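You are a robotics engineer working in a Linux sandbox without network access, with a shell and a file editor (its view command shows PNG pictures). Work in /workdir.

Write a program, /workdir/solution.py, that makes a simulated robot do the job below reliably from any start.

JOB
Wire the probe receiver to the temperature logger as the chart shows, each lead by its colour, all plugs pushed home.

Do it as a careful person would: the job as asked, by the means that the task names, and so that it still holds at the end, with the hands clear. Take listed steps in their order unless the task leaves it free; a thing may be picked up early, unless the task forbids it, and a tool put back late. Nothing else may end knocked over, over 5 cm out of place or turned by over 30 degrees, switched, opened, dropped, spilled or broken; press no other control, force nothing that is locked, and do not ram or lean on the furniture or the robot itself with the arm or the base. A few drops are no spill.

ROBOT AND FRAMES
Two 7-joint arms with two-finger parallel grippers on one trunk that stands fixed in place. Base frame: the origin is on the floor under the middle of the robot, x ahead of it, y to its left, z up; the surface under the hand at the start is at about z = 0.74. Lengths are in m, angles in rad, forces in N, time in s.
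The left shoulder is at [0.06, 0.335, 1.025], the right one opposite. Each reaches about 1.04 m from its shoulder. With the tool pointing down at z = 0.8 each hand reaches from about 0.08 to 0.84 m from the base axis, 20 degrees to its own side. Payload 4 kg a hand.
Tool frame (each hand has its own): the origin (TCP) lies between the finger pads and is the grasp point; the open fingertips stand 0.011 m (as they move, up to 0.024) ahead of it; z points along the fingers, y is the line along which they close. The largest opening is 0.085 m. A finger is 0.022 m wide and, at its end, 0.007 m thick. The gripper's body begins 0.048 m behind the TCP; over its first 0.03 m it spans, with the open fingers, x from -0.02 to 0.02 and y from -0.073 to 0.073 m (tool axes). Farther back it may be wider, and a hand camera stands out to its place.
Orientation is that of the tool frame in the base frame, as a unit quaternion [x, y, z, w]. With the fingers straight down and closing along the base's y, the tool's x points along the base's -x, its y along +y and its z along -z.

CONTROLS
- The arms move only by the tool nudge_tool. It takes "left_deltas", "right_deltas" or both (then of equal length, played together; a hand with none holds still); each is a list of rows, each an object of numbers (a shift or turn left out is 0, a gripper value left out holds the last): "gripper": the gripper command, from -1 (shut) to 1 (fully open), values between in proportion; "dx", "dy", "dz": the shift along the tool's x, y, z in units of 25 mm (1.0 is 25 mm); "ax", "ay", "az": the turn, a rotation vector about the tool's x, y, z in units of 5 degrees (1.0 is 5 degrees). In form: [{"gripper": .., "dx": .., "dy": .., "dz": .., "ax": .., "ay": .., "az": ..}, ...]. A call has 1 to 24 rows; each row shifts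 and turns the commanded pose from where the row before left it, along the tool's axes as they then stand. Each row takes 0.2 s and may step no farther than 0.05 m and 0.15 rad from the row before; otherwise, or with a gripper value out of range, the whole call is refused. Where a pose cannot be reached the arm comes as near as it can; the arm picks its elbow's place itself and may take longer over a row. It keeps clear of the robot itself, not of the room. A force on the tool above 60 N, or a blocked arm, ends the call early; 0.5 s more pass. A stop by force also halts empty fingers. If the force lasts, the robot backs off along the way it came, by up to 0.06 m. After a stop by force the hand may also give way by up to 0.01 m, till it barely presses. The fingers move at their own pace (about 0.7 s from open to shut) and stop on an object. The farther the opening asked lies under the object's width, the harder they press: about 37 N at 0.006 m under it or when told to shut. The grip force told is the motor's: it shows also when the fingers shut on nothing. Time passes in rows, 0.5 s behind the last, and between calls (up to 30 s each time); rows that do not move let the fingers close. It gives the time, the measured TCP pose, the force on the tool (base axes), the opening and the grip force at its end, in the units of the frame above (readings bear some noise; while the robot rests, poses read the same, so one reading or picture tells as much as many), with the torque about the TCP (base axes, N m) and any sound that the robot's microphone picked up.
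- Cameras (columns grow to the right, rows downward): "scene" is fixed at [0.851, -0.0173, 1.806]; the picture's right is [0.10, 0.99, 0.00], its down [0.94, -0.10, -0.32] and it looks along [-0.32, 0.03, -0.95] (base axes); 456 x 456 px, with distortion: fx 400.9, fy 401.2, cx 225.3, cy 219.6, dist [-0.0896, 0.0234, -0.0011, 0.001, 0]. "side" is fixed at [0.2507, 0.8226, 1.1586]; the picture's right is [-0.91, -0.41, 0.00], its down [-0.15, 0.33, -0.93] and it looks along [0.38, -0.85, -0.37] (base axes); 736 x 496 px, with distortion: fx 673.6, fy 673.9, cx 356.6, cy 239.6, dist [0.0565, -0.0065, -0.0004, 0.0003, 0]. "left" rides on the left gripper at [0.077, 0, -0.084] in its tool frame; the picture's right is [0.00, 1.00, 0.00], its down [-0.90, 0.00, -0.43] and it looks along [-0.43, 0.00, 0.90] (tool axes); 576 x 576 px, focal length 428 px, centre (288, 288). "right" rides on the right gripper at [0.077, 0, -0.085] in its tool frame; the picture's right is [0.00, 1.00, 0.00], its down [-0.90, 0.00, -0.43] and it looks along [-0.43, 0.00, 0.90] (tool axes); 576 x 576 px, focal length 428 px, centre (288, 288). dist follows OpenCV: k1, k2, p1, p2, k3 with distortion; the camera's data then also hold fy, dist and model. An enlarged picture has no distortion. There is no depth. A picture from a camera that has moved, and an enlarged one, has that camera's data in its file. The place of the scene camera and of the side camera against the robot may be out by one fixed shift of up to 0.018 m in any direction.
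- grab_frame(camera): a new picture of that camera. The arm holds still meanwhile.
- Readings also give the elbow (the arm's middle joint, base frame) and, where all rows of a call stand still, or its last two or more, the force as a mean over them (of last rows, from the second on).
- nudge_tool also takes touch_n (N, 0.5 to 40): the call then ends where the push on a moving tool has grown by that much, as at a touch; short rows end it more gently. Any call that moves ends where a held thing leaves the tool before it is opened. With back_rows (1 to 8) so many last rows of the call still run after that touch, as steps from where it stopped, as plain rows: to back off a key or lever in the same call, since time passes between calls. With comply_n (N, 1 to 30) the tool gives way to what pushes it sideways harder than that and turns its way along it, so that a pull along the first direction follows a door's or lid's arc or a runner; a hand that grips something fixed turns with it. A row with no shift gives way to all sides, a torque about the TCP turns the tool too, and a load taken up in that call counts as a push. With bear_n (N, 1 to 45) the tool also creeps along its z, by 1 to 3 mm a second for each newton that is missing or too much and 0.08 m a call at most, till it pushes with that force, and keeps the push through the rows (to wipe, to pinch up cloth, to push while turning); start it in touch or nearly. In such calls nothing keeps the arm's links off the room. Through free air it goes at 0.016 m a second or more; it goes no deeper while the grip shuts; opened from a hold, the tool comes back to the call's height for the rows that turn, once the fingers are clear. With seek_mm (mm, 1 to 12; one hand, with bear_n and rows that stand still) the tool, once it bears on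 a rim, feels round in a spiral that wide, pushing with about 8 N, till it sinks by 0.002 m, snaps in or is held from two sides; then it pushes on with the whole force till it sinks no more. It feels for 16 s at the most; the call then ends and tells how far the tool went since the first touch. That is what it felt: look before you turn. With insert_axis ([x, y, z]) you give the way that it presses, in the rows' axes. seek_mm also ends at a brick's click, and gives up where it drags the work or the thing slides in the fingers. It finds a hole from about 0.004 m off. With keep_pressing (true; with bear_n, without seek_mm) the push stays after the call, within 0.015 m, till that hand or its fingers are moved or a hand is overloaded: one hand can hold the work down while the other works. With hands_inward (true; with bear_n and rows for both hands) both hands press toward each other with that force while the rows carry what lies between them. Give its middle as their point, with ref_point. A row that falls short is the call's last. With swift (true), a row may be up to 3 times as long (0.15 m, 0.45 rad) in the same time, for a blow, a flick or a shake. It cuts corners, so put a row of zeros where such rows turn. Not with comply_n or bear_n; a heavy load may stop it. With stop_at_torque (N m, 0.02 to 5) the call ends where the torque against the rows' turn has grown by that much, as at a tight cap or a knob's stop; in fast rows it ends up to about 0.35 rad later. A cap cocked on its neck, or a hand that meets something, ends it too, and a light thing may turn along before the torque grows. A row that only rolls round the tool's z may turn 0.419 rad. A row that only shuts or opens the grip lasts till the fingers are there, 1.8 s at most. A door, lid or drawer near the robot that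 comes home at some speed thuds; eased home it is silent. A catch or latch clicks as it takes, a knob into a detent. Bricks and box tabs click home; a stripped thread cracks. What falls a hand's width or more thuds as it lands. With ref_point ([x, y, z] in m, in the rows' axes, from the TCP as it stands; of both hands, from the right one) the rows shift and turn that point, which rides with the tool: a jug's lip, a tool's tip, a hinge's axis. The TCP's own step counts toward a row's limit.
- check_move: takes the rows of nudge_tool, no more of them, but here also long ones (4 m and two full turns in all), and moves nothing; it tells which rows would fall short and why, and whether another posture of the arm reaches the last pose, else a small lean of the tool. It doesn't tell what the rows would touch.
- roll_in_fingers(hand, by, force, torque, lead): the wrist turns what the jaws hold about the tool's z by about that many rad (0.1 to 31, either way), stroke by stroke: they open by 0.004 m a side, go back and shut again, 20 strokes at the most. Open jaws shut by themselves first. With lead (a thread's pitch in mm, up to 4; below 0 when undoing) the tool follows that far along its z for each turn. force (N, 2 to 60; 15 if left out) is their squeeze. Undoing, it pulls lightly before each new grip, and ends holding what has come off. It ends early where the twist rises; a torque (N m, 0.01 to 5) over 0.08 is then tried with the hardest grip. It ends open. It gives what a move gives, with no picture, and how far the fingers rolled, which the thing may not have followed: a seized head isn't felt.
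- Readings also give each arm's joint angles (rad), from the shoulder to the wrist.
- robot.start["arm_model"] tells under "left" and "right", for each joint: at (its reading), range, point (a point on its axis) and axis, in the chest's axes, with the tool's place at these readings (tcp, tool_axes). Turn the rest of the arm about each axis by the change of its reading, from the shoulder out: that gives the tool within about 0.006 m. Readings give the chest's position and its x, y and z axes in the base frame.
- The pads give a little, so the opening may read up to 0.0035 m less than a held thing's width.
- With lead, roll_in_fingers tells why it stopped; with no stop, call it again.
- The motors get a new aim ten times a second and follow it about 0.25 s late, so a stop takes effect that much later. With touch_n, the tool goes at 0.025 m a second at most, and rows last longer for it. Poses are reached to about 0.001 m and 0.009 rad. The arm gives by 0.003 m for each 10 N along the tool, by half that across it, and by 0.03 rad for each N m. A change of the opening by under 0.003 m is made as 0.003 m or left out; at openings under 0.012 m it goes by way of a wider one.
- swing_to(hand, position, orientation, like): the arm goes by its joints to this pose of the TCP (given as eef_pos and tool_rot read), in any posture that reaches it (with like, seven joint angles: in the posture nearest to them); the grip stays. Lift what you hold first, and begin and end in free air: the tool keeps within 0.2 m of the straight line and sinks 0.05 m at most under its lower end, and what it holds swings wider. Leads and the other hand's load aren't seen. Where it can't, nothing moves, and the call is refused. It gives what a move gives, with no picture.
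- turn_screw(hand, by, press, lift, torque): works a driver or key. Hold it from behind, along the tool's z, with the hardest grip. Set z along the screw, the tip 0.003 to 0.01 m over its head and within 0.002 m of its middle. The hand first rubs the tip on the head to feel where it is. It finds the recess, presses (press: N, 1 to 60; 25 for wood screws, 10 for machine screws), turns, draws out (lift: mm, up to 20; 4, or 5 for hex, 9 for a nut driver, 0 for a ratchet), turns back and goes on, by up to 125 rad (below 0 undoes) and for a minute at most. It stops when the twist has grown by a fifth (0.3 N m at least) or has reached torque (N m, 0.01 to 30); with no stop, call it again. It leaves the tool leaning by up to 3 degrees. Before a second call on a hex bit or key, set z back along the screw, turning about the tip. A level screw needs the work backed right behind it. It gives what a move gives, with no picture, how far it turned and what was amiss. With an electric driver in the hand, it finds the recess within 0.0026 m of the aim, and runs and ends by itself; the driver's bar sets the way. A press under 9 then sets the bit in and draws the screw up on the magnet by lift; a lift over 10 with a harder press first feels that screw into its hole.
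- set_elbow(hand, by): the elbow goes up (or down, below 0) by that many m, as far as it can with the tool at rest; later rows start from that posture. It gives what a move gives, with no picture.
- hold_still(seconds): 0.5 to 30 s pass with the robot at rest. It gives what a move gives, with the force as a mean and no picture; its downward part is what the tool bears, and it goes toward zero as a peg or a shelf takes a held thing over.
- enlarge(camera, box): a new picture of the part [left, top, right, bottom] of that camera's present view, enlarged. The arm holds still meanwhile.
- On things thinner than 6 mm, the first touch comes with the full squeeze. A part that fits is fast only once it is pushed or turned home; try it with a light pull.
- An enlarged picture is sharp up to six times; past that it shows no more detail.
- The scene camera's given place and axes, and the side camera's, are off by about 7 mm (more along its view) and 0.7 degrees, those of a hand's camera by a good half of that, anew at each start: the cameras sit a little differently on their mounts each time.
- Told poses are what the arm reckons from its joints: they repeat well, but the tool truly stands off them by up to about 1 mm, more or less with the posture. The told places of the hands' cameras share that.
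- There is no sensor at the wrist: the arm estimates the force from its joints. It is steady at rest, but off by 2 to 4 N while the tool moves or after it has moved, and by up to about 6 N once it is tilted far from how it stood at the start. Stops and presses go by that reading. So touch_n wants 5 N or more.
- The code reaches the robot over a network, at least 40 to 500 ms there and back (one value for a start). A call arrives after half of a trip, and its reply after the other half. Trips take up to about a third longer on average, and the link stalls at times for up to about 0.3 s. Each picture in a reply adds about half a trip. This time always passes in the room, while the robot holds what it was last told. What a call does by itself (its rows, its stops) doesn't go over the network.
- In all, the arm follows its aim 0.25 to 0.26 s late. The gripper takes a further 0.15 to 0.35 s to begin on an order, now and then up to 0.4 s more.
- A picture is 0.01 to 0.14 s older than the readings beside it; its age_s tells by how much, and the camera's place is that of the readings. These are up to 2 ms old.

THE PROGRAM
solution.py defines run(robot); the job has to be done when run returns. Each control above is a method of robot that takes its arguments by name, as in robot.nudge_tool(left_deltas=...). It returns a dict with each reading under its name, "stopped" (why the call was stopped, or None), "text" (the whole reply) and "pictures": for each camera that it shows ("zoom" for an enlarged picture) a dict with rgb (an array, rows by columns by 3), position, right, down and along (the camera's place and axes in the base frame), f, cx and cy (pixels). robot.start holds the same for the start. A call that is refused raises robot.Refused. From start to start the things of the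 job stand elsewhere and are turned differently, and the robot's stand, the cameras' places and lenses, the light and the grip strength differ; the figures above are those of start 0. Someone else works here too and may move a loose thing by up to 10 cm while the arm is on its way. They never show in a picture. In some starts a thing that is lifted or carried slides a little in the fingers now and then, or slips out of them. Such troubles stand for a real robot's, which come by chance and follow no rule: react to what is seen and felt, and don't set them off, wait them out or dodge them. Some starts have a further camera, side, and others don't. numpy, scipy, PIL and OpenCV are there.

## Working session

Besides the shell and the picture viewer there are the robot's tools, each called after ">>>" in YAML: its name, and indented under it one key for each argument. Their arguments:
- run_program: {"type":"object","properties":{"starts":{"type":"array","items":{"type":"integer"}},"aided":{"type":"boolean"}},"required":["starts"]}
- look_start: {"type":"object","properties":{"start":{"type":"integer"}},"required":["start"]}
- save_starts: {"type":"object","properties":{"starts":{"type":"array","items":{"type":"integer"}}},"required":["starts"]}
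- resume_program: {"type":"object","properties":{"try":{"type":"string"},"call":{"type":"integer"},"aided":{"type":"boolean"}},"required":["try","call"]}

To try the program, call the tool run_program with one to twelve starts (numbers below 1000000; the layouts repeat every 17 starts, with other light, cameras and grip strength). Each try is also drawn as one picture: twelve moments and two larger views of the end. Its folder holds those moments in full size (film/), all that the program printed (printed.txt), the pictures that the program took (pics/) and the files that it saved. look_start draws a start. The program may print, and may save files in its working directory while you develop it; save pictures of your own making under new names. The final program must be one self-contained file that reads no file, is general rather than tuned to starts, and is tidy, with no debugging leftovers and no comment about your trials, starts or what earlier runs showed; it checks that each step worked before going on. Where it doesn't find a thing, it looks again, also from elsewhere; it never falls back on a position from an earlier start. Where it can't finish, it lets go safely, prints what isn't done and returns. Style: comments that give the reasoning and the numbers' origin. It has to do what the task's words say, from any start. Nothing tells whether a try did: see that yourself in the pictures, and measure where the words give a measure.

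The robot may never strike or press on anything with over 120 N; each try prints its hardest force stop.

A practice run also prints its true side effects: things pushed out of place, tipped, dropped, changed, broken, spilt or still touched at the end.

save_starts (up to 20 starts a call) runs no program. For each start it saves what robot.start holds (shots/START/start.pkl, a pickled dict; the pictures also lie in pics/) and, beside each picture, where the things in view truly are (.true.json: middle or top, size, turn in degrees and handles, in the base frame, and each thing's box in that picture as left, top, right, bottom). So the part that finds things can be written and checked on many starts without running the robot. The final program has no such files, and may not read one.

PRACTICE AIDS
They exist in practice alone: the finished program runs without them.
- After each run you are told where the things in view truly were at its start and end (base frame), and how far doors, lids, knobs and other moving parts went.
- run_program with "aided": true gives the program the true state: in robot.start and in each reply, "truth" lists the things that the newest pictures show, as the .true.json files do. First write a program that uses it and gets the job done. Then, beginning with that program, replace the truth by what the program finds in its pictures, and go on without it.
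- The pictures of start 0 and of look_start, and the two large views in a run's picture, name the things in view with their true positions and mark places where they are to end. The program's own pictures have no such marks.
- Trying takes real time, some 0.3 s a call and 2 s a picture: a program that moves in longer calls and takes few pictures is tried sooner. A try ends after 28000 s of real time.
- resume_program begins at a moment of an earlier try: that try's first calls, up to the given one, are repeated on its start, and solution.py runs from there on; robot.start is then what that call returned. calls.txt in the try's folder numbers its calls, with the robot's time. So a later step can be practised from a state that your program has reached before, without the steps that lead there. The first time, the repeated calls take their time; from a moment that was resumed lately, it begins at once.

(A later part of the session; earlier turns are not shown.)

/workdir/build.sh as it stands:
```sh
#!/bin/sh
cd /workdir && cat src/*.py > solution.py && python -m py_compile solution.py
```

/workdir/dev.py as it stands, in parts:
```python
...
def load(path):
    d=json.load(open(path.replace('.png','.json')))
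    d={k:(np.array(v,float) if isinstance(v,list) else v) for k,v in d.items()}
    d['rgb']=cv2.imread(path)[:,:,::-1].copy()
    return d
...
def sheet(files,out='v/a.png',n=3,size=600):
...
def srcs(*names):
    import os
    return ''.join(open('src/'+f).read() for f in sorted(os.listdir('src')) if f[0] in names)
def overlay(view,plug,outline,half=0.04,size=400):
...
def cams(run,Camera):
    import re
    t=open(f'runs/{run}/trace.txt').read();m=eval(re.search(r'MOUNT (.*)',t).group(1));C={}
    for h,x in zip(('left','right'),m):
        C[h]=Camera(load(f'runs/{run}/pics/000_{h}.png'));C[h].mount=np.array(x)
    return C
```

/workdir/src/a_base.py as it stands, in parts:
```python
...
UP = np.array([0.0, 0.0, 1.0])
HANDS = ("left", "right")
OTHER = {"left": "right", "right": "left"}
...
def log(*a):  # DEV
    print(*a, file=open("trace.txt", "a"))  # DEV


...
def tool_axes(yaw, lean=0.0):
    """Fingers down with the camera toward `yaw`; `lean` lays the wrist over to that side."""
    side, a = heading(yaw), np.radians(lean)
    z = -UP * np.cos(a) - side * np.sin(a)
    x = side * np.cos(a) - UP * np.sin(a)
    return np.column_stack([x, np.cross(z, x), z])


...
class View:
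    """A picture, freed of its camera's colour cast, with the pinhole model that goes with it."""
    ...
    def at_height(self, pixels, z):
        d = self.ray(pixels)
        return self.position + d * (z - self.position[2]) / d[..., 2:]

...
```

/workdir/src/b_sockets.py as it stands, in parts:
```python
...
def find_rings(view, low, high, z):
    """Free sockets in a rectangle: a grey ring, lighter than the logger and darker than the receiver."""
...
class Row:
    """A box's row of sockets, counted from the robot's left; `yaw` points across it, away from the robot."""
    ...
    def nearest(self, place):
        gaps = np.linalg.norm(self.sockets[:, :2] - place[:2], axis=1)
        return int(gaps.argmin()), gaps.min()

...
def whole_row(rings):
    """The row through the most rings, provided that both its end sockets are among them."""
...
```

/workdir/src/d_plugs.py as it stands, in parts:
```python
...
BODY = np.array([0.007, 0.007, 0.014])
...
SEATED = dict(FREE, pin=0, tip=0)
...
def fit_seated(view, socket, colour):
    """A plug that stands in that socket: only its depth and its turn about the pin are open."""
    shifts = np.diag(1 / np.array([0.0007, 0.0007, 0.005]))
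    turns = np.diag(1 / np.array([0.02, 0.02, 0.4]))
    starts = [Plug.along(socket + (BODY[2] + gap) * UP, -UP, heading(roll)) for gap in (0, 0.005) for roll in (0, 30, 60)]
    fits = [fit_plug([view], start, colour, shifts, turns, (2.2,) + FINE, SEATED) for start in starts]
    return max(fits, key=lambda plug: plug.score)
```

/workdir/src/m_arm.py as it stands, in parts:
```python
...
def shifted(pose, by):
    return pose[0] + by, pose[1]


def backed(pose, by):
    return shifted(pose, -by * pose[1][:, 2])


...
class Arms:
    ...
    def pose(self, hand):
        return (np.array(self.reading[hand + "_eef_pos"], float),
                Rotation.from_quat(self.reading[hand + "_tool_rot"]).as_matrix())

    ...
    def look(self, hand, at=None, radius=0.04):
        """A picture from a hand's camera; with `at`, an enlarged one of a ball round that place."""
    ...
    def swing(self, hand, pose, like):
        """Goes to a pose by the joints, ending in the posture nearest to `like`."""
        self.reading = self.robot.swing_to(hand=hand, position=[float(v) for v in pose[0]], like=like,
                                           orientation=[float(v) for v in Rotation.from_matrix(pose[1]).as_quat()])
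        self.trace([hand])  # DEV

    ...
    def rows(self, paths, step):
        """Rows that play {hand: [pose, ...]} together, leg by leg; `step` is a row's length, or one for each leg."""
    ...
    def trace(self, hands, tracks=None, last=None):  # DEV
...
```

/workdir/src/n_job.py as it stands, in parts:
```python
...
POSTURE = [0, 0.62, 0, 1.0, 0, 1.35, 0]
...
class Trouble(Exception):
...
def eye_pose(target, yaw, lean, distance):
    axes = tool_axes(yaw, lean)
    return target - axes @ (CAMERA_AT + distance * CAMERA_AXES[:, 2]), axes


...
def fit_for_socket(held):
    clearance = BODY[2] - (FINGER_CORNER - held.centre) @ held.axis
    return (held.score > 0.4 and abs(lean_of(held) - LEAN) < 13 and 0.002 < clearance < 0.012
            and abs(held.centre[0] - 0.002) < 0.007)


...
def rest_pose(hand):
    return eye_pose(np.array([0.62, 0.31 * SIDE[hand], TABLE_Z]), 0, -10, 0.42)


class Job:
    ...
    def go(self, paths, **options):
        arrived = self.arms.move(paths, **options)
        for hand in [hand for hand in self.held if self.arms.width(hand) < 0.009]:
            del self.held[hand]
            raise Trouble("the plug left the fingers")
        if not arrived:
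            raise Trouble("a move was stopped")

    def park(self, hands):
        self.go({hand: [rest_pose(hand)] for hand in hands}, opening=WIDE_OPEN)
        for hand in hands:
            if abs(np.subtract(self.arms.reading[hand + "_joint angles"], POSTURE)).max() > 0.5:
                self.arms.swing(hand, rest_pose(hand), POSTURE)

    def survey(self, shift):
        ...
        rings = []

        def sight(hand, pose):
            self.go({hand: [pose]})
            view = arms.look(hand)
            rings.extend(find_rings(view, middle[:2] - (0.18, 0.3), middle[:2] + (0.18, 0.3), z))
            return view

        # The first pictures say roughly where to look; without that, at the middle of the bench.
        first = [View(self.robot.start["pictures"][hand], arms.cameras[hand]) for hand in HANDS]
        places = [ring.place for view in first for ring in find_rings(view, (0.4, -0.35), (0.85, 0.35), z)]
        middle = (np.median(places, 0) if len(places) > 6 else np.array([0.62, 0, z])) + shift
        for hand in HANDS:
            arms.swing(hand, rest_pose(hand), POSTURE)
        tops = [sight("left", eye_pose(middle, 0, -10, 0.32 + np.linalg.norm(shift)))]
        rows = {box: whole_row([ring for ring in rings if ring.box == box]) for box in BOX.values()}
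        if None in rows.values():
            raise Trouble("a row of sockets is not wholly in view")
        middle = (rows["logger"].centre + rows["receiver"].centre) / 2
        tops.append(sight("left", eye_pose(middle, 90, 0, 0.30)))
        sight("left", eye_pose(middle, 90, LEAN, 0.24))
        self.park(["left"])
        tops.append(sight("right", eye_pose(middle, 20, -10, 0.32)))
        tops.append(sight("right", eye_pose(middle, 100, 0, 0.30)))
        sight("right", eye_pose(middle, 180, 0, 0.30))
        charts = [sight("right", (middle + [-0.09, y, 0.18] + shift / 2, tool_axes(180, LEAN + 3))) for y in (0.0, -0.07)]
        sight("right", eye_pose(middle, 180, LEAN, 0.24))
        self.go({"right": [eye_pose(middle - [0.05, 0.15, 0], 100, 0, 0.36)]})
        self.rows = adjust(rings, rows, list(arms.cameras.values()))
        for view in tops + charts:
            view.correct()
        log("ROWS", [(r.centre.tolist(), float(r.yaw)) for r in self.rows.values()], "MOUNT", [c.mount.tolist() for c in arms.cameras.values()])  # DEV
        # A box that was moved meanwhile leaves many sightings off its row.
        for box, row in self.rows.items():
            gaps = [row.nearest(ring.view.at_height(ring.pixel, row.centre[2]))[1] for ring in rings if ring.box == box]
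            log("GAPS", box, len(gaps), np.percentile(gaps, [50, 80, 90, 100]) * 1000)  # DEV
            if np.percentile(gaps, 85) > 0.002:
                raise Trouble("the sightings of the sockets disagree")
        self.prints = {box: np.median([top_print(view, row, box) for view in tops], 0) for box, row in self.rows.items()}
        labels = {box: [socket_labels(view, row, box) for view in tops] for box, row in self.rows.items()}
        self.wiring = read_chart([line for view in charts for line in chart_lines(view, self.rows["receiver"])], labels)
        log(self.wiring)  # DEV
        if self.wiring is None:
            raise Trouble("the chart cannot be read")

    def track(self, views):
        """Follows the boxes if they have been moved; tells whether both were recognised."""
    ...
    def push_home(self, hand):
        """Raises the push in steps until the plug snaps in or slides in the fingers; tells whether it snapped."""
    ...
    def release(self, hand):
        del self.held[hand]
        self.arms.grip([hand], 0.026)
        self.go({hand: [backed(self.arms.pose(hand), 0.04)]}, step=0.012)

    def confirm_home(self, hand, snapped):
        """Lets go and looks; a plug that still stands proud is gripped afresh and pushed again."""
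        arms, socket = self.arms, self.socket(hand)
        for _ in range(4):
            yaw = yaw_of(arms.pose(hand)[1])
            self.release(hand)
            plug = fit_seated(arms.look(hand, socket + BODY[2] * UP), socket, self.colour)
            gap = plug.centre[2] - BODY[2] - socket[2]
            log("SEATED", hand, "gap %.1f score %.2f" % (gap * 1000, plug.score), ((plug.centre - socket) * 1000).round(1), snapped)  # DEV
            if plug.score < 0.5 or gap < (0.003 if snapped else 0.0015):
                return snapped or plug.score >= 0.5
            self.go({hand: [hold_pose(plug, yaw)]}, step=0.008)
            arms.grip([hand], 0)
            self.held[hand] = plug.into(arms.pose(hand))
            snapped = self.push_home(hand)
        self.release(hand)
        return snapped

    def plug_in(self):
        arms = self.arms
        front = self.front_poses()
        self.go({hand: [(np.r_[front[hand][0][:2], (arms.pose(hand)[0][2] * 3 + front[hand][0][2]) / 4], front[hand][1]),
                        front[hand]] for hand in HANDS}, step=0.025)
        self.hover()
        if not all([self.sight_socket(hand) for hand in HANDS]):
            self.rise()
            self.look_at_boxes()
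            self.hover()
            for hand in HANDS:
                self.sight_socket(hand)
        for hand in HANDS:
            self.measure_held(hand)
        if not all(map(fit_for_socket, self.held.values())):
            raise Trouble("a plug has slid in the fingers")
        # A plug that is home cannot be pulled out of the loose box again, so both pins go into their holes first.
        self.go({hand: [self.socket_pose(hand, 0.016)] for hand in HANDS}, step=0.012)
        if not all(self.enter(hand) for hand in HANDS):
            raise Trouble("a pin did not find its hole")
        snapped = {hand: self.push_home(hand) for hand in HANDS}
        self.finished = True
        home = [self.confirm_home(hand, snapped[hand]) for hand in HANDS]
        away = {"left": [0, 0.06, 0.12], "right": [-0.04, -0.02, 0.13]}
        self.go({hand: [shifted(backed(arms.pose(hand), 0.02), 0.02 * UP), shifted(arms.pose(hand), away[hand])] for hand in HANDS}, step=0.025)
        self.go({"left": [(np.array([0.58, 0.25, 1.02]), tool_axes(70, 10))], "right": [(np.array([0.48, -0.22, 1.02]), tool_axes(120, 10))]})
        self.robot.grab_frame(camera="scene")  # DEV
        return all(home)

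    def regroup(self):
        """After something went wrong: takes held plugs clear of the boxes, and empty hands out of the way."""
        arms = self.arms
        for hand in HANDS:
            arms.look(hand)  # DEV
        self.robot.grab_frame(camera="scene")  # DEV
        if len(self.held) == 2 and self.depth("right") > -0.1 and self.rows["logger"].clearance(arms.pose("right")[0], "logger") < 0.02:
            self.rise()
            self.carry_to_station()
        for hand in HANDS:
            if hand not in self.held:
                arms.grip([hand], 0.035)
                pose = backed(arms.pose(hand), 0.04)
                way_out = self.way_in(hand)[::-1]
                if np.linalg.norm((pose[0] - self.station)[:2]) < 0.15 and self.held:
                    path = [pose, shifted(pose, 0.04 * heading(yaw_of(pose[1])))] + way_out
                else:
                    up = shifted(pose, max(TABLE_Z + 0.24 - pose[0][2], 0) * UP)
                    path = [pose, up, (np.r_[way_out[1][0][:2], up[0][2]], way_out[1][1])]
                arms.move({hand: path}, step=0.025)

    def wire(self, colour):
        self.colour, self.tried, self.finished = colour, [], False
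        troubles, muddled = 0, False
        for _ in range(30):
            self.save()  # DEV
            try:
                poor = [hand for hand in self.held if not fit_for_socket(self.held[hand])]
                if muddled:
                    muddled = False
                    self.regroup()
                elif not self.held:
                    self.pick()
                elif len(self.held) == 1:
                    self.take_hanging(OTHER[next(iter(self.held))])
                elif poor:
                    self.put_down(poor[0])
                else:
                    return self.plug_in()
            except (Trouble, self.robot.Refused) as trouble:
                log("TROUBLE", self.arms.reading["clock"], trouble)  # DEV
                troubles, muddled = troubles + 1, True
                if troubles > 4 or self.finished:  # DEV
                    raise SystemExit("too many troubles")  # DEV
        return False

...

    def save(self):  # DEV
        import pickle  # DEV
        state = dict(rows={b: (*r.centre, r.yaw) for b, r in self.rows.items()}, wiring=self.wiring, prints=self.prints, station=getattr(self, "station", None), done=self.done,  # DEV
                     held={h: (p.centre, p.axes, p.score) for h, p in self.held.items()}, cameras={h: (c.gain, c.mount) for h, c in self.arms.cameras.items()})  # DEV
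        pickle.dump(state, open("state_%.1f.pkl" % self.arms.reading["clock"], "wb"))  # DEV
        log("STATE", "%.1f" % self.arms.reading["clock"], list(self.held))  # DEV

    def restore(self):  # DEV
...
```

```bash
cd /workdir && cat > t10.py <<'EOF'
import sys,re,time
from dev import *
exec(srcs('a','b','d'))
run=sys.argv[1]
C=cams(run,Camera)
st=pickle.load(open(sorted(glob.glob(f'runs/{run}/state_*'),key=lambda f:float(f.split('_')[-1][:-4]))[-1],'rb'))
R={b:Row(*v) for b,v in st['rows'].items()}
fs=sorted(glob.glob(f'runs/{run}/pics/*_right.png'))[-2:]
V=[View(load(f),C['right']) for f in fs]
ims=[]
for c,w in st['wiring'].items():
    for b,k in w.items():
        s=R[b].sockets[k]; out=[]
        for v in V:
            p=fit_seated(v,s,c); out.append('gap %5.1f sc %.2f'%((p.centre[2]-BODY[2]-s[2])*1000,p.score))
            wrong=max(fit_seated(v,s,o).score for o in st['wiring'] if o!=c)
            out[-1]+=' wrong %.2f |'%wrong
            ims.append(overlay(v,p,outline,0.03,250))
        print(c,b,*out)
sheet(ims,n=7,size=250)
EOF
python t10.py 021_start0
```

```text
blue receiver gap  -0.1 sc 0.87 wrong 0.69 | gap  -0.2 sc 0.98 wrong 0.70 |
blue logger gap   0.9 sc 0.96 wrong 0.51 | gap   0.9 sc 0.96 wrong 0.54 |
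green receiver gap  -0.6 sc 0.97 wrong 0.78 | gap  -0.6 sc 0.98 wrong 0.63 |
green logger gap  -0.0 sc 0.95 wrong 0.61 | gap  -0.3 sc 0.97 wrong 0.50 |
orange receiver gap   0.7 sc 0.60 wrong 0.39 | gap   0.1 sc 0.84 wrong 0.47 |
orange logger gap   0.5 sc 0.32 wrong 0.24 | gap   1.1 sc 0.96 wrong 0.50 |
purple receiver gap   0.0 sc 0.94 wrong 0.69 | gap   0.2 sc 0.97 wrong 0.75 |
purple logger gap  -0.2 sc 0.96 wrong 0.61 | gap  -0.3 sc 0.95 wrong 0.49 |
red receiver gap   0.7 sc 0.82 wrong 0.48 | gap   0.3 sc 0.83 wrong 0.41 |
red logger gap   0.4 sc 0.98 wrong 0.54 | gap   0.4 sc 0.97 wrong 0.62 |
white receiver gap   0.5 sc 0.89 wrong 0.35 | gap   0.1 sc 0.85 wrong 0.23 |
white logger gap  -1.4 sc 0.97 wrong 0.27 | gap  -1.7 sc 0.95 wrong 0.29 |
yellow receiver gap  -0.2 sc 0.72 wrong 0.50 | gap  -0.4 sc 0.65 wrong 0.25 |
yellow logger gap  -0.2 sc 0.98 wrong 0.51 | gap  -1.2 sc 0.39 wrong 0.25 |
```

View /workdir/v/a.png

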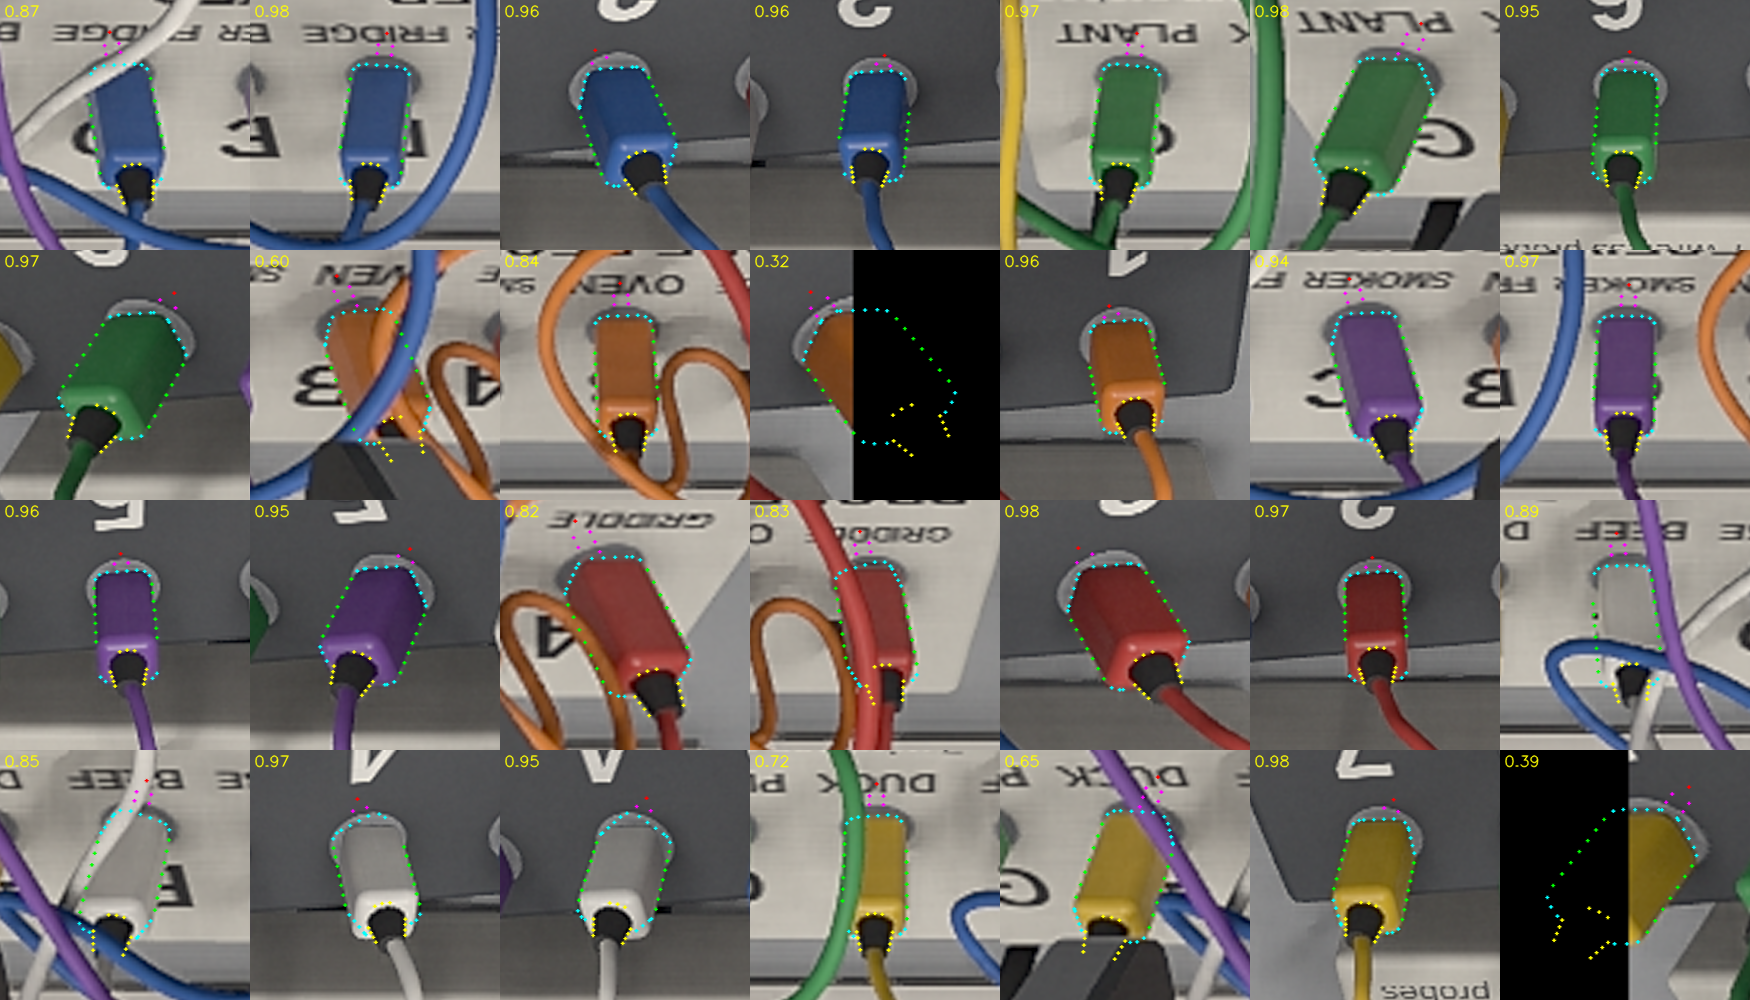

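```bash
cd /workdir && python - <<'EOF'
s=open('src/n_job.py').read()
a=s.index('        # The first pictures say roughly where to look'); b=s.index('        rows = {box: whole_row(')
s=s[:a]+'''        # The first pictures say roughly where to look; without that, at the middle of the bench.
        first = [View(self.robot.start["pictures"][hand], arms.cameras[hand]) for hand in HANDS]
        seen = [ring for view in first for ring in find_rings(view, (0.4, -0.35), (0.85, 0.35), z)]
        places = [ring.place for ring in seen if ring.box == "logger"]
        middle = (np.median(places, 0) + [0.02, 0, 0] if len(places) > 3 else np.array([0.61, -0.02, z])) + shift
        for hand in HANDS:
            arms.swing(hand, rest_pose(hand), POSTURE)
        tops = [sight("left", eye_pose(middle, 0, -10, 0.33 + np.linalg.norm(shift)))]
'''+s[b:]
a=s.index('        # A box that was moved meanwhile'); b=s.index('        self.prints = ')
s=s[:a]+'''        # If a box was moved meanwhile, the rings of whole views lie off its row.
        for box, row in self.rows.items():
            for view in {ring.view for ring in rings}:
                gaps = [row.nearest(view.at_height(ring.pixel, row.centre[2]))[1]
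                        for ring in rings if ring.box == box and ring.view is view]
                if len(gaps) > 4 and np.percentile(gaps, 30) > 0.002:
                    raise Trouble("the sightings of the sockets disagree")
'''+s[b:]
s=s.replace('''    def plug_in(self):
        arms = self.arms
        front''','''    def set_in(self):
        arms = self.arms
        front''')
a=s.index('        snapped = {hand: self.push_home(hand) for hand in HANDS}'); b=s.index('    def regroup(self):')
s=s[:a]+'''
    def seat_plugs(self):
        arms = self.arms
        snapped = {hand: self.push_home(hand) for hand in HANDS}
        for hand in HANDS:
            self.confirm_home(hand, snapped[hand])
        away = {"left": [0, 0.06, 0.12], "right": [-0.04, -0.02, 0.13]}
        self.go({hand: [shifted(backed(arms.pose(hand), 0.02), 0.02 * UP), shifted(arms.pose(hand), away[hand])] for hand in HANDS}, step=0.025)
        self.go({"left": [(np.array([0.58, 0.25, 1.02]), tool_axes(70, 10))], "right": [(np.array([0.48, -0.22, 1.02]), tool_axes(120, 10))]})
        self.robot.grab_frame(camera="scene")  # DEV

'''+s[b:]
s=s.replace('''            if plug.score < 0.5 or gap < (0.003 if snapped else 0.0015):
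                return snapped or plug.score >= 0.5
''','''            if plug.score < 0.5 or gap < (0.003 if snapped else 0.0015):
                return
''').replace('''        self.release(hand)
        return snapped
''','''        self.release(hand)
''')
a=s.index('    def wire(self, colour):'); b=s.index('    def save(self):')
s=s[:a]+'''    def attempt(self, step, *arguments):
        """Tells whether a step worked."""
        try:
            step(*arguments)
            return True
        except (Trouble, self.robot.Refused) as trouble:
            log("TROUBLE", self.arms.reading["clock"], step.__name__, trouble)  # DEV
            self.troubles = getattr(self, "troubles", 0) + 1  # DEV
            if self.troubles > 12:  # DEV
                raise SystemExit("too many troubles")  # DEV
            return False

    def next_step(self):
        poor = [hand for hand in self.held if not fit_for_socket(self.held[hand])]
        if not self.held:
            return self.pick,
        if len(self.held) == 1:
            return self.take_hanging, OTHER[next(iter(self.held))]
        return (self.put_down, poor[0]) if poor else (self.set_in,)

    def let_go(self):
        if self.held:
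            self.attempt(self.lay_down)
        self.held = {}
        self.attempt(self.regroup)

    def wire(self, colour):
        self.colour, self.tried = colour, []
        failed = None
        for _ in range(24):
            self.save()  # DEV
            step = self.next_step()
            if not self.attempt(*step):
                self.attempt(self.regroup)
                if step == failed:
                    self.let_go()
                failed = step
            elif step == (self.set_in,):
                if not self.attempt(self.seat_plugs):
                    self.held = {}
                    self.attempt(self.regroup)
                return
            else:
                failed = None
        self.let_go()

    def inspect(self):
        """Looks over the sockets from the robot's side, and notes each plug that is seen to be home."""
        self.park(HANDS)
        self.track([self.arms.look(hand) for hand in HANDS])
        middle = sum(row.centre for row in self.rows.values()) / 2
        aside = eye_pose(middle - [0.05, 0.15, 0], 100, 0, 0.36)
        self.go({"right": [aside]})
        for y, yaw in ((-0.06, 180), (0.06, 180), (0, 150), (0, 200)):
            self.go({"right": [eye_pose(middle + [0, y, 0], yaw, 20, 0.32)]})
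            view = self.arms.look("right")
            for colour, box in list(self.missing):
                socket = self.rows[box].sockets[self.wiring[colour][box]]
                plug = fit_seated(view, socket, colour)
                log("FINAL", colour, box, "gap %.1f score %.2f" % (1000 * (plug.centre[2] - BODY[2] - socket[2]), plug.score))  # DEV
                if plug.score > 0.65 and plug.centre[2] - BODY[2] - socket[2] < 0.0025:
                    self.missing.remove((colour, box))
            if not self.missing:
                break
        self.go({"right": [aside]})

    def run(self):
        shifts = ([0, 0, 0], [-0.04, 0.04, 0], [0.04, -0.04, 0], [-0.04, -0.04, 0], [0.06, 0.06, 0])
        if not self.restore():  # DEV
          if not any(self.attempt(self.survey, np.array(shift)) for shift in shifts):
            self.attempt(self.park, HANDS)
            print("Not done: no lead is wired, as the sockets or the chart could not be made out.")
            return
        for colour in sorted(self.wiring, key=lambda c: -self.wiring[c]["receiver"]):
            if colour in self.done:  # DEV
                continue  # DEV
            log("=====", colour, self.arms.reading["clock"])  # DEV
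            self.wire(colour)
            self.done.append(colour)  # DEV
        self.save()  # DEV
        self.missing = [(colour, box) for colour in self.wiring for box in self.rows]
        self.attempt(self.inspect)
        self.attempt(self.park, HANDS)
        for colour, box in self.missing:
            print(f"Not done: the {colour} plug is not seen home in the {box}.")
        if not self.missing:
            print("All leads are wired as the chart shows.")

'''+s[b:]
open('src/n_job.py','w').write(s)
EOF
cat > sm.sh <<'EOF'
#!/bin/sh
# short summary of runs
for d in "$@"; do echo "## $d $(tail -1 runs/$d/calls.txt) | $(tr '\n' ' ' < runs/$d/printed.txt | cut -c1-200)"
grep -E "^====|TROUBLE|EXIT|NOTE|False" runs/$d/trace.txt | cut -c1-${W:-190} | awk '/^=====/{printf "%s@%d ",$2,$3;n=1;next}{if(n)print "";n=0;print}END{if(n)print ""}'
echo "  snaps: $(grep SNAP runs/$d/trace.txt | awk '{printf "%s ", ($1=="PUSH")?$2:"E"}') grip $(grep -m1 SNAP runs/$d/trace.txt | sed 's/.*grip //') gaps: $(grep ^SEATED runs/$d/trace.txt | awk '{printf "%s ",$4}') minscore $(grep ^SEATED runs/$d/trace.txt | awk '{print $6}' | sort | head -1) enters $(grep -c ^ENTER runs/$d/trace.txt)"
done
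EOF
./build.sh && ./sm.sh 021_start0
```

```text
## 021_start0 517 887.2 s nudge_tool | 
green@46 yellow@165 white@283 blue@400 purple@511 orange@627 red@750 
  snaps: 28 23 13 28 18 18 18 13 23 18 23 28 18 33  grip 36.6 SNAP  gaps: -0.4 -0.0 -0.4 0.0 -0.4 0.1 -0.6 0.4 -0.5 0.0 -0.6 0.2 -0.5 -0.3  minscore 0.96 enters 14
```

>>> run_program:
  starts: [7,103,105,106,108,110]

```text
start 7: the program ran to its end; ended at 1063 s after 586 calls; force stops 0; side effects: logger was pushed out of place; probe box was pushed out of place; picture: runs/022_start7/film.png
truly, at the start (base frame, m): red lead middle [0.55, -0.287, 0.743]; red plug middle [0.702, -0.279, 0.747], turned -89.0 degrees; red plug middle [0.398, -0.298, 0.747], turned -86.0 degrees; orange lead middle [0.645, 0.198, 0.743]; orange plug middle [0.797, 0.189, 0.747], turned -93.0 degrees; orange plug middle [0.494, 0.206, 0.747], turned -93.0 degrees; purple lead middle [0.565, 0.333, 0.743]; purple plug middle [0.715, 0.323, 0.747], turned -94.0 degrees; purple plug middle [0.414, 0.342, 0.747], turned -93.0 degrees; blue lead middle [0.668, -0.304, 0.743]; blue plug middle [0.82, -0.297, 0.747], turned -88.0 degrees; blue plug middle [0.516, -0.31, 0.747], turned -89.0 degrees; white lead middle [0.621, 0.355, 0.743]; white plug middle [0.763, 0.407, 0.747], turned -70.0 degrees; white plug middle [0.479, 0.301, 0.747], turned -69.0 degrees; yellow lead middle [0.755, 0.203, 0.743]
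truly, at the end (base frame, m): red lead middle [0.58, -0.313, 0.742]; red plug middle [0.727, -0.306, 0.747], turned -82.0 degrees; red plug middle [0.428, -0.303, 0.747], turned -97.0 degrees; orange lead middle [0.695, 0.351, 0.742]; orange plug middle [0.774, 0.239, 0.747], turned -158.0 degrees; orange plug middle [0.554, 0.41, 0.747], turned -93.0 degrees; purple lead middle [0.432, -0.115, 0.754]; purple plug middle [0.413, -0.222, 0.75], turned 89.0 degrees; purple plug middle [0.381, -0.039, 0.748], turned 150.0 degrees; blue lead middle [0.63, 0.055, 0.803]; blue plug middle [0.638, 0.163, 0.793], turned -33.0 degrees; blue plug middle [0.55, -0.03, 0.751], turned 81.0 degrees; white lead middle [0.515, 0.106, 0.81]; white plug middle [0.444, 0.032, 0.749], turned -151.0 degrees; white plug middle [0.618, 0.131, 0.793], turned 58.0 degrees; yellow lead middle [0.602, -0.021, 0.793]
EXIT too many troubles

start 103: the program ran to its end; ended at 1290 s after 672 calls; force stops 0; side effects: orange lead is still touched; picture: runs/022_start103/film.png
truly, at the start (base frame, m): red lead middle [0.549, -0.399, 0.742]; red plug middle [0.69, -0.344, 0.747], turned -69.0 degrees; red plug middle [0.408, -0.454, 0.747], turned -69.0 degrees; orange lead middle [0.552, 0.213, 0.743]; orange plug middle [0.703, 0.211, 0.747], turned -92.0 degrees; orange plug middle [0.401, 0.214, 0.747], turned -91.0 degrees; purple lead middle [0.733, 0.252, 0.749]; purple plug middle [0.884, 0.247, 0.747], turned -92.0 degrees; purple plug middle [0.581, 0.258, 0.747], turned -92.0 degrees; blue lead middle [0.538, -0.236, 0.743]; blue plug middle [0.686, -0.271, 0.747], turned -105.0 degrees; blue plug middle [0.39, -0.202, 0.747], turned -103.0 degrees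; white lead middle [0.75, 0.363, 0.742]; white plug middle [0.897, 0.328, 0.747], turned -103.0 degrees; white plug middle [0.602, 0.397, 0.747], turned -103.0 degrees; yellow lead middle [0.662, 0.254, 0.743]
truly, at the end (base frame, m): red lead middle [0.549, -0.399, 0.742]; red plug middle [0.69, -0.344, 0.747], turned -69.0 degrees; red plug middle [0.408, -0.454, 0.747], turned -69.0 degrees; orange lead middle [0.304, -0.609, 0.875]; orange plug middle [0.3, -0.582, 0.82], turned -81.0 degrees; orange plug middle [0.328, -0.622, 0.762], turned 76.0 degrees; purple lead middle [0.621, -0.034, 0.86]; purple plug middle [0.56, -0.069, 0.793], turned -179.0 degrees; purple plug middle [0.658, -0.015, 0.793], turned 88.0 degrees; blue lead middle [0.613, -0.045, 0.845]; blue plug middle [0.657, -0.053, 0.793], turned -2.0 degrees; blue plug middle [0.558, 0.006, 0.793], turned 0.0 degrees; white lead middle [0.626, -0.067, 0.822]; white plug middle [0.559, -0.031, 0.793], turned 179.0 degrees; white plug middle [0.657, -0.091, 0.793], turned 89.0 degrees; yellow lead middle [0.624, -0.127, 0.857]
EXIT too many troubles

start 105: the program ran to its end; ended at 1190 s after 661 calls; force stops 0; side effects: logger was pushed out of place; probe box was pushed out of place; orange lead a is still touched; picture: runs/022_start105/film.png
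truly, at the start (base frame, m): red lead middle [0.721, -0.292, 0.743]; red plug middle [0.871, -0.289, 0.747], turned -90.0 degrees; red plug middle [0.57, -0.297, 0.747], turned -89.0 degrees; orange lead middle [0.633, 0.155, 0.743]; orange plug middle [0.781, 0.173, 0.747], turned -78.0 degrees; orange plug middle [0.484, 0.112, 0.747], turned -78.0 degrees; purple lead middle [0.779, 0.349, 0.742]; purple plug middle [0.926, 0.391, 0.747], turned -77.0 degrees; purple plug middle [0.631, 0.323, 0.747], turned -77.0 degrees; blue lead middle [0.596, -0.2, 0.742]; blue plug middle [0.745, -0.224, 0.747], turned -99.0 degrees; blue plug middle [0.446, -0.177, 0.747], turned -99.0 degrees; white lead middle [0.655, 0.377, 0.742]; white plug middle [0.805, 0.388, 0.747], turned -86.0 degrees; white plug middle [0.503, 0.365, 0.747], turned -86.0 degrees; yellow lead middle [0.591, 0.3, 0.742]
truly, at the end (base frame, m): red lead middle [0.718, -0.296, 0.742]; red plug middle [0.856, -0.27, 0.747], turned -68.0 degrees; red plug middle [0.57, -0.297, 0.747], turned -89.0 degrees; orange lead middle [0.487, -0.11, 0.759]; orange plug middle [0.448, -0.22, 0.75], turned -80.0 degrees; orange plug middle [0.436, -0.019, 0.748], turned 84.0 degrees; purple lead middle [0.564, 0.238, 0.844]; purple plug middle [0.556, 0.158, 0.793], turned -147.0 degrees; purple plug middle [0.613, 0.237, 0.811], turned 123.0 degrees; blue lead middle [0.56, 0.259, 0.833]; blue plug middle [0.636, 0.207, 0.81], turned 38.0 degrees; blue plug middle [0.516, 0.223, 0.793], turned 25.0 degrees; white lead middle [0.616, 0.197, 0.847]; white plug middle [0.536, 0.191, 0.793], turned -155.0 degrees; white plug middle [0.66, 0.177, 0.81], turned 128.0 degrees; yellow lead middle [0.633,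 0.152, 0.848]
EXIT too many troubles

start 106: the program ran to its end; ended at 88 s after 37 calls; force stops 0; side effects: none; picture: runs/022_start106/film.png
truly, at the start (base frame, m): red lead middle [0.636, -0.282, 0.744]; red plug middle [0.782, -0.233, 0.747], turned -77.0 degrees; red plug middle [0.493, -0.338, 0.747], turned -70.0 degrees; orange lead middle [0.711, 0.291, 0.742]; orange plug middle [0.862, 0.307, 0.747], turned -84.0 degrees; orange plug middle [0.56, 0.274, 0.747], turned -84.0 degrees; purple lead middle [0.778, 0.378, 0.742]; purple plug middle [0.928, 0.354, 0.747], turned -99.0 degrees; purple plug middle [0.629, 0.402, 0.747], turned -99.0 degrees; blue lead middle [0.629, -0.172, 0.742]; blue plug middle [0.78, -0.169, 0.747], turned -89.0 degrees; blue plug middle [0.477, -0.175, 0.747], turned -89.0 degrees; white lead middle [0.697, 0.48, 0.742]; white plug middle [0.84, 0.53, 0.747], turned -71.0 degrees; white plug middle [0.554, 0.43, 0.747], turned -71.0 degrees; yellow lead middle [0.576, 0.339, 0.742]
truly, at the end (base frame, m): red lead middle [0.636, -0.282, 0.744]; red plug middle [0.782, -0.233, 0.747], turned -77.0 degrees; red plug middle [0.493, -0.338, 0.747], turned -70.0 degrees; orange lead middle [0.711, 0.291, 0.742]; orange plug middle [0.862, 0.307, 0.747], turned -84.0 degrees; orange plug middle [0.56, 0.274, 0.747], turned -84.0 degrees; purple lead middle [0.778, 0.378, 0.742]; purple plug middle [0.928, 0.354, 0.747], turned -99.0 degrees; purple plug middle [0.629, 0.402, 0.747], turned -99.0 degrees; blue lead middle [0.629, -0.172, 0.742]; blue plug middle [0.78, -0.169, 0.747], turned -89.0 degrees; blue plug middle [0.477, -0.175, 0.747], turned -89.0 degrees; white lead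 middle [0.697, 0.48, 0.742]; white plug middle [0.84, 0.53, 0.747], turned -71.0 degrees; white plug middle [0.554, 0.43, 0.747], turned -71.0 degrees; yellow lead middle [0.576, 0.339, 0.742]
Not done: no lead is wired, as the sockets or the chart could not be made out.

start 108: the program ran to its end; ended at 1039 s after 562 calls; force stops 0; side effects: none; picture: runs/022_start108/film.png
truly, at the start (base frame, m): red lead middle [0.699, -0.272, 0.742]; red plug middle [0.84, -0.325, 0.747], turned -110.0 degrees; red plug middle [0.557, -0.218, 0.747], turned -111.0 degrees; orange lead middle [0.633, 0.195, 0.742]; orange plug middle [0.783, 0.209, 0.747], turned -85.0 degrees; orange plug middle [0.482, 0.18, 0.747], turned -85.0 degrees; purple lead middle [0.739, 0.256, 0.742]; purple plug middle [0.89, 0.257, 0.747], turned -89.0 degrees; purple plug middle [0.587, 0.254, 0.747], turned -89.0 degrees; blue lead middle [0.592, -0.248, 0.744]; blue plug middle [0.738, -0.211, 0.747], turned -74.0 degrees; blue plug middle [0.443, -0.281, 0.747], turned -77.0 degrees; white lead middle [0.735, 0.373, 0.742]; white plug middle [0.878, 0.322, 0.747], turned -109.0 degrees; white plug middle [0.592, 0.423, 0.747], turned -109.0 degrees; yellow lead middle [0.544, 0.281, 0.742]
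truly, at the end (base frame, m): red lead middle [0.627, 0.056, 0.848]; red plug middle [0.653, 0.087, 0.793], turned 6.0 degrees; red plug middle [0.561, 0.051, 0.793], turned 1.0 degrees; orange lead middle [0.625, 0.067, 0.858]; orange plug middle [0.56, 0.089, 0.793], turned -180.0 degrees; orange plug middle [0.658, 0.05, 0.793], turned 95.0 degrees; purple lead middle [0.622, -0.017, 0.857]; purple plug middle [0.563, -0.063, 0.794], turned -180.0 degrees; purple plug middle [0.662, 0.012, 0.793], turned 95.0 degrees; blue lead middle [0.624, -0.029, 0.84]; blue plug middle [0.666, -0.026, 0.793], turned 4.0 degrees; blue plug middle [0.562, 0.013, 0.793], turned -1.0 degrees; white lead middle [0.622, -0.055, 0.808]; white plug middle [0.563, -0.025, 0.793], turned 177.0 degrees; white plug middle [0.67, -0.064, 0.793], turned 95.0 degrees; yellow lead middle [0.633, -0.116, 0.862]
All leads are wired as the chart shows.

start 110: the program ran to its end; ended at 1430 s after 782 calls; force stops 0; side effects: none; picture: runs/022_start110/film.png
truly, at the start (base frame, m): red lead middle [0.597, -0.349, 0.742]; red plug middle [0.747, -0.335, 0.747], turned -85.0 degrees; red plug middle [0.446, -0.363, 0.747], turned -85.0 degrees; orange lead middle [0.58, 0.225, 0.744]; orange plug middle [0.723, 0.203, 0.747], turned -103.0 degrees; orange plug middle [0.433, 0.24, 0.747], turned -96.0 degrees; purple lead middle [0.696, 0.244, 0.742]; purple plug middle [0.837, 0.198, 0.747], turned -108.0 degrees; purple plug middle [0.557, 0.293, 0.747], turned -112.0 degrees; blue lead middle [0.547, -0.249, 0.742]; blue plug middle [0.696, -0.276, 0.747], turned -100.0 degrees; blue plug middle [0.398, -0.222, 0.747], turned -100.0 degrees; white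 lead middle [0.525, 0.401, 0.742]; white plug middle [0.675, 0.38, 0.747], turned -98.0 degrees; white plug middle [0.375, 0.421, 0.747], turned -98.0 degrees; yellow lead middle [0.595, 0.32, 0.742]
truly, at the end (base frame, m): red lead middle [0.629, 0.033, 0.849]; red plug middle [0.664, 0.071, 0.794], turned -2.0 degrees; red plug middle [0.56, 0.021, 0.793], turned 0.0 degrees; orange lead middle [0.632, 0.043, 0.823]; orange plug middle [0.559, 0.059, 0.793], turned 179.0 degrees; orange plug middle [0.663, 0.033, 0.793], turned 88.0 degrees; purple lead middle [0.618, -0.037, 0.855]; purple plug middle [0.559, -0.093, 0.793], turned 179.0 degrees; purple plug middle [0.662, -0.005, 0.793], turned 88.0 degrees; blue lead middle [0.621, -0.038, 0.834]; blue plug middle [0.661, -0.043, 0.793], turned 88.0 degrees; blue plug middle [0.559, -0.017, 0.793], turned 88.0 degrees; white lead middle [0.631, -0.062, 0.855]; white plug middle [0.559, -0.055, 0.793], turned 177.0 degrees; white plug middle [0.66, -0.081, 0.793], turned 86.0 degrees; yellow lead middle [0.579, -0.131, 0.822]
All leads are wired as the chart shows.
```

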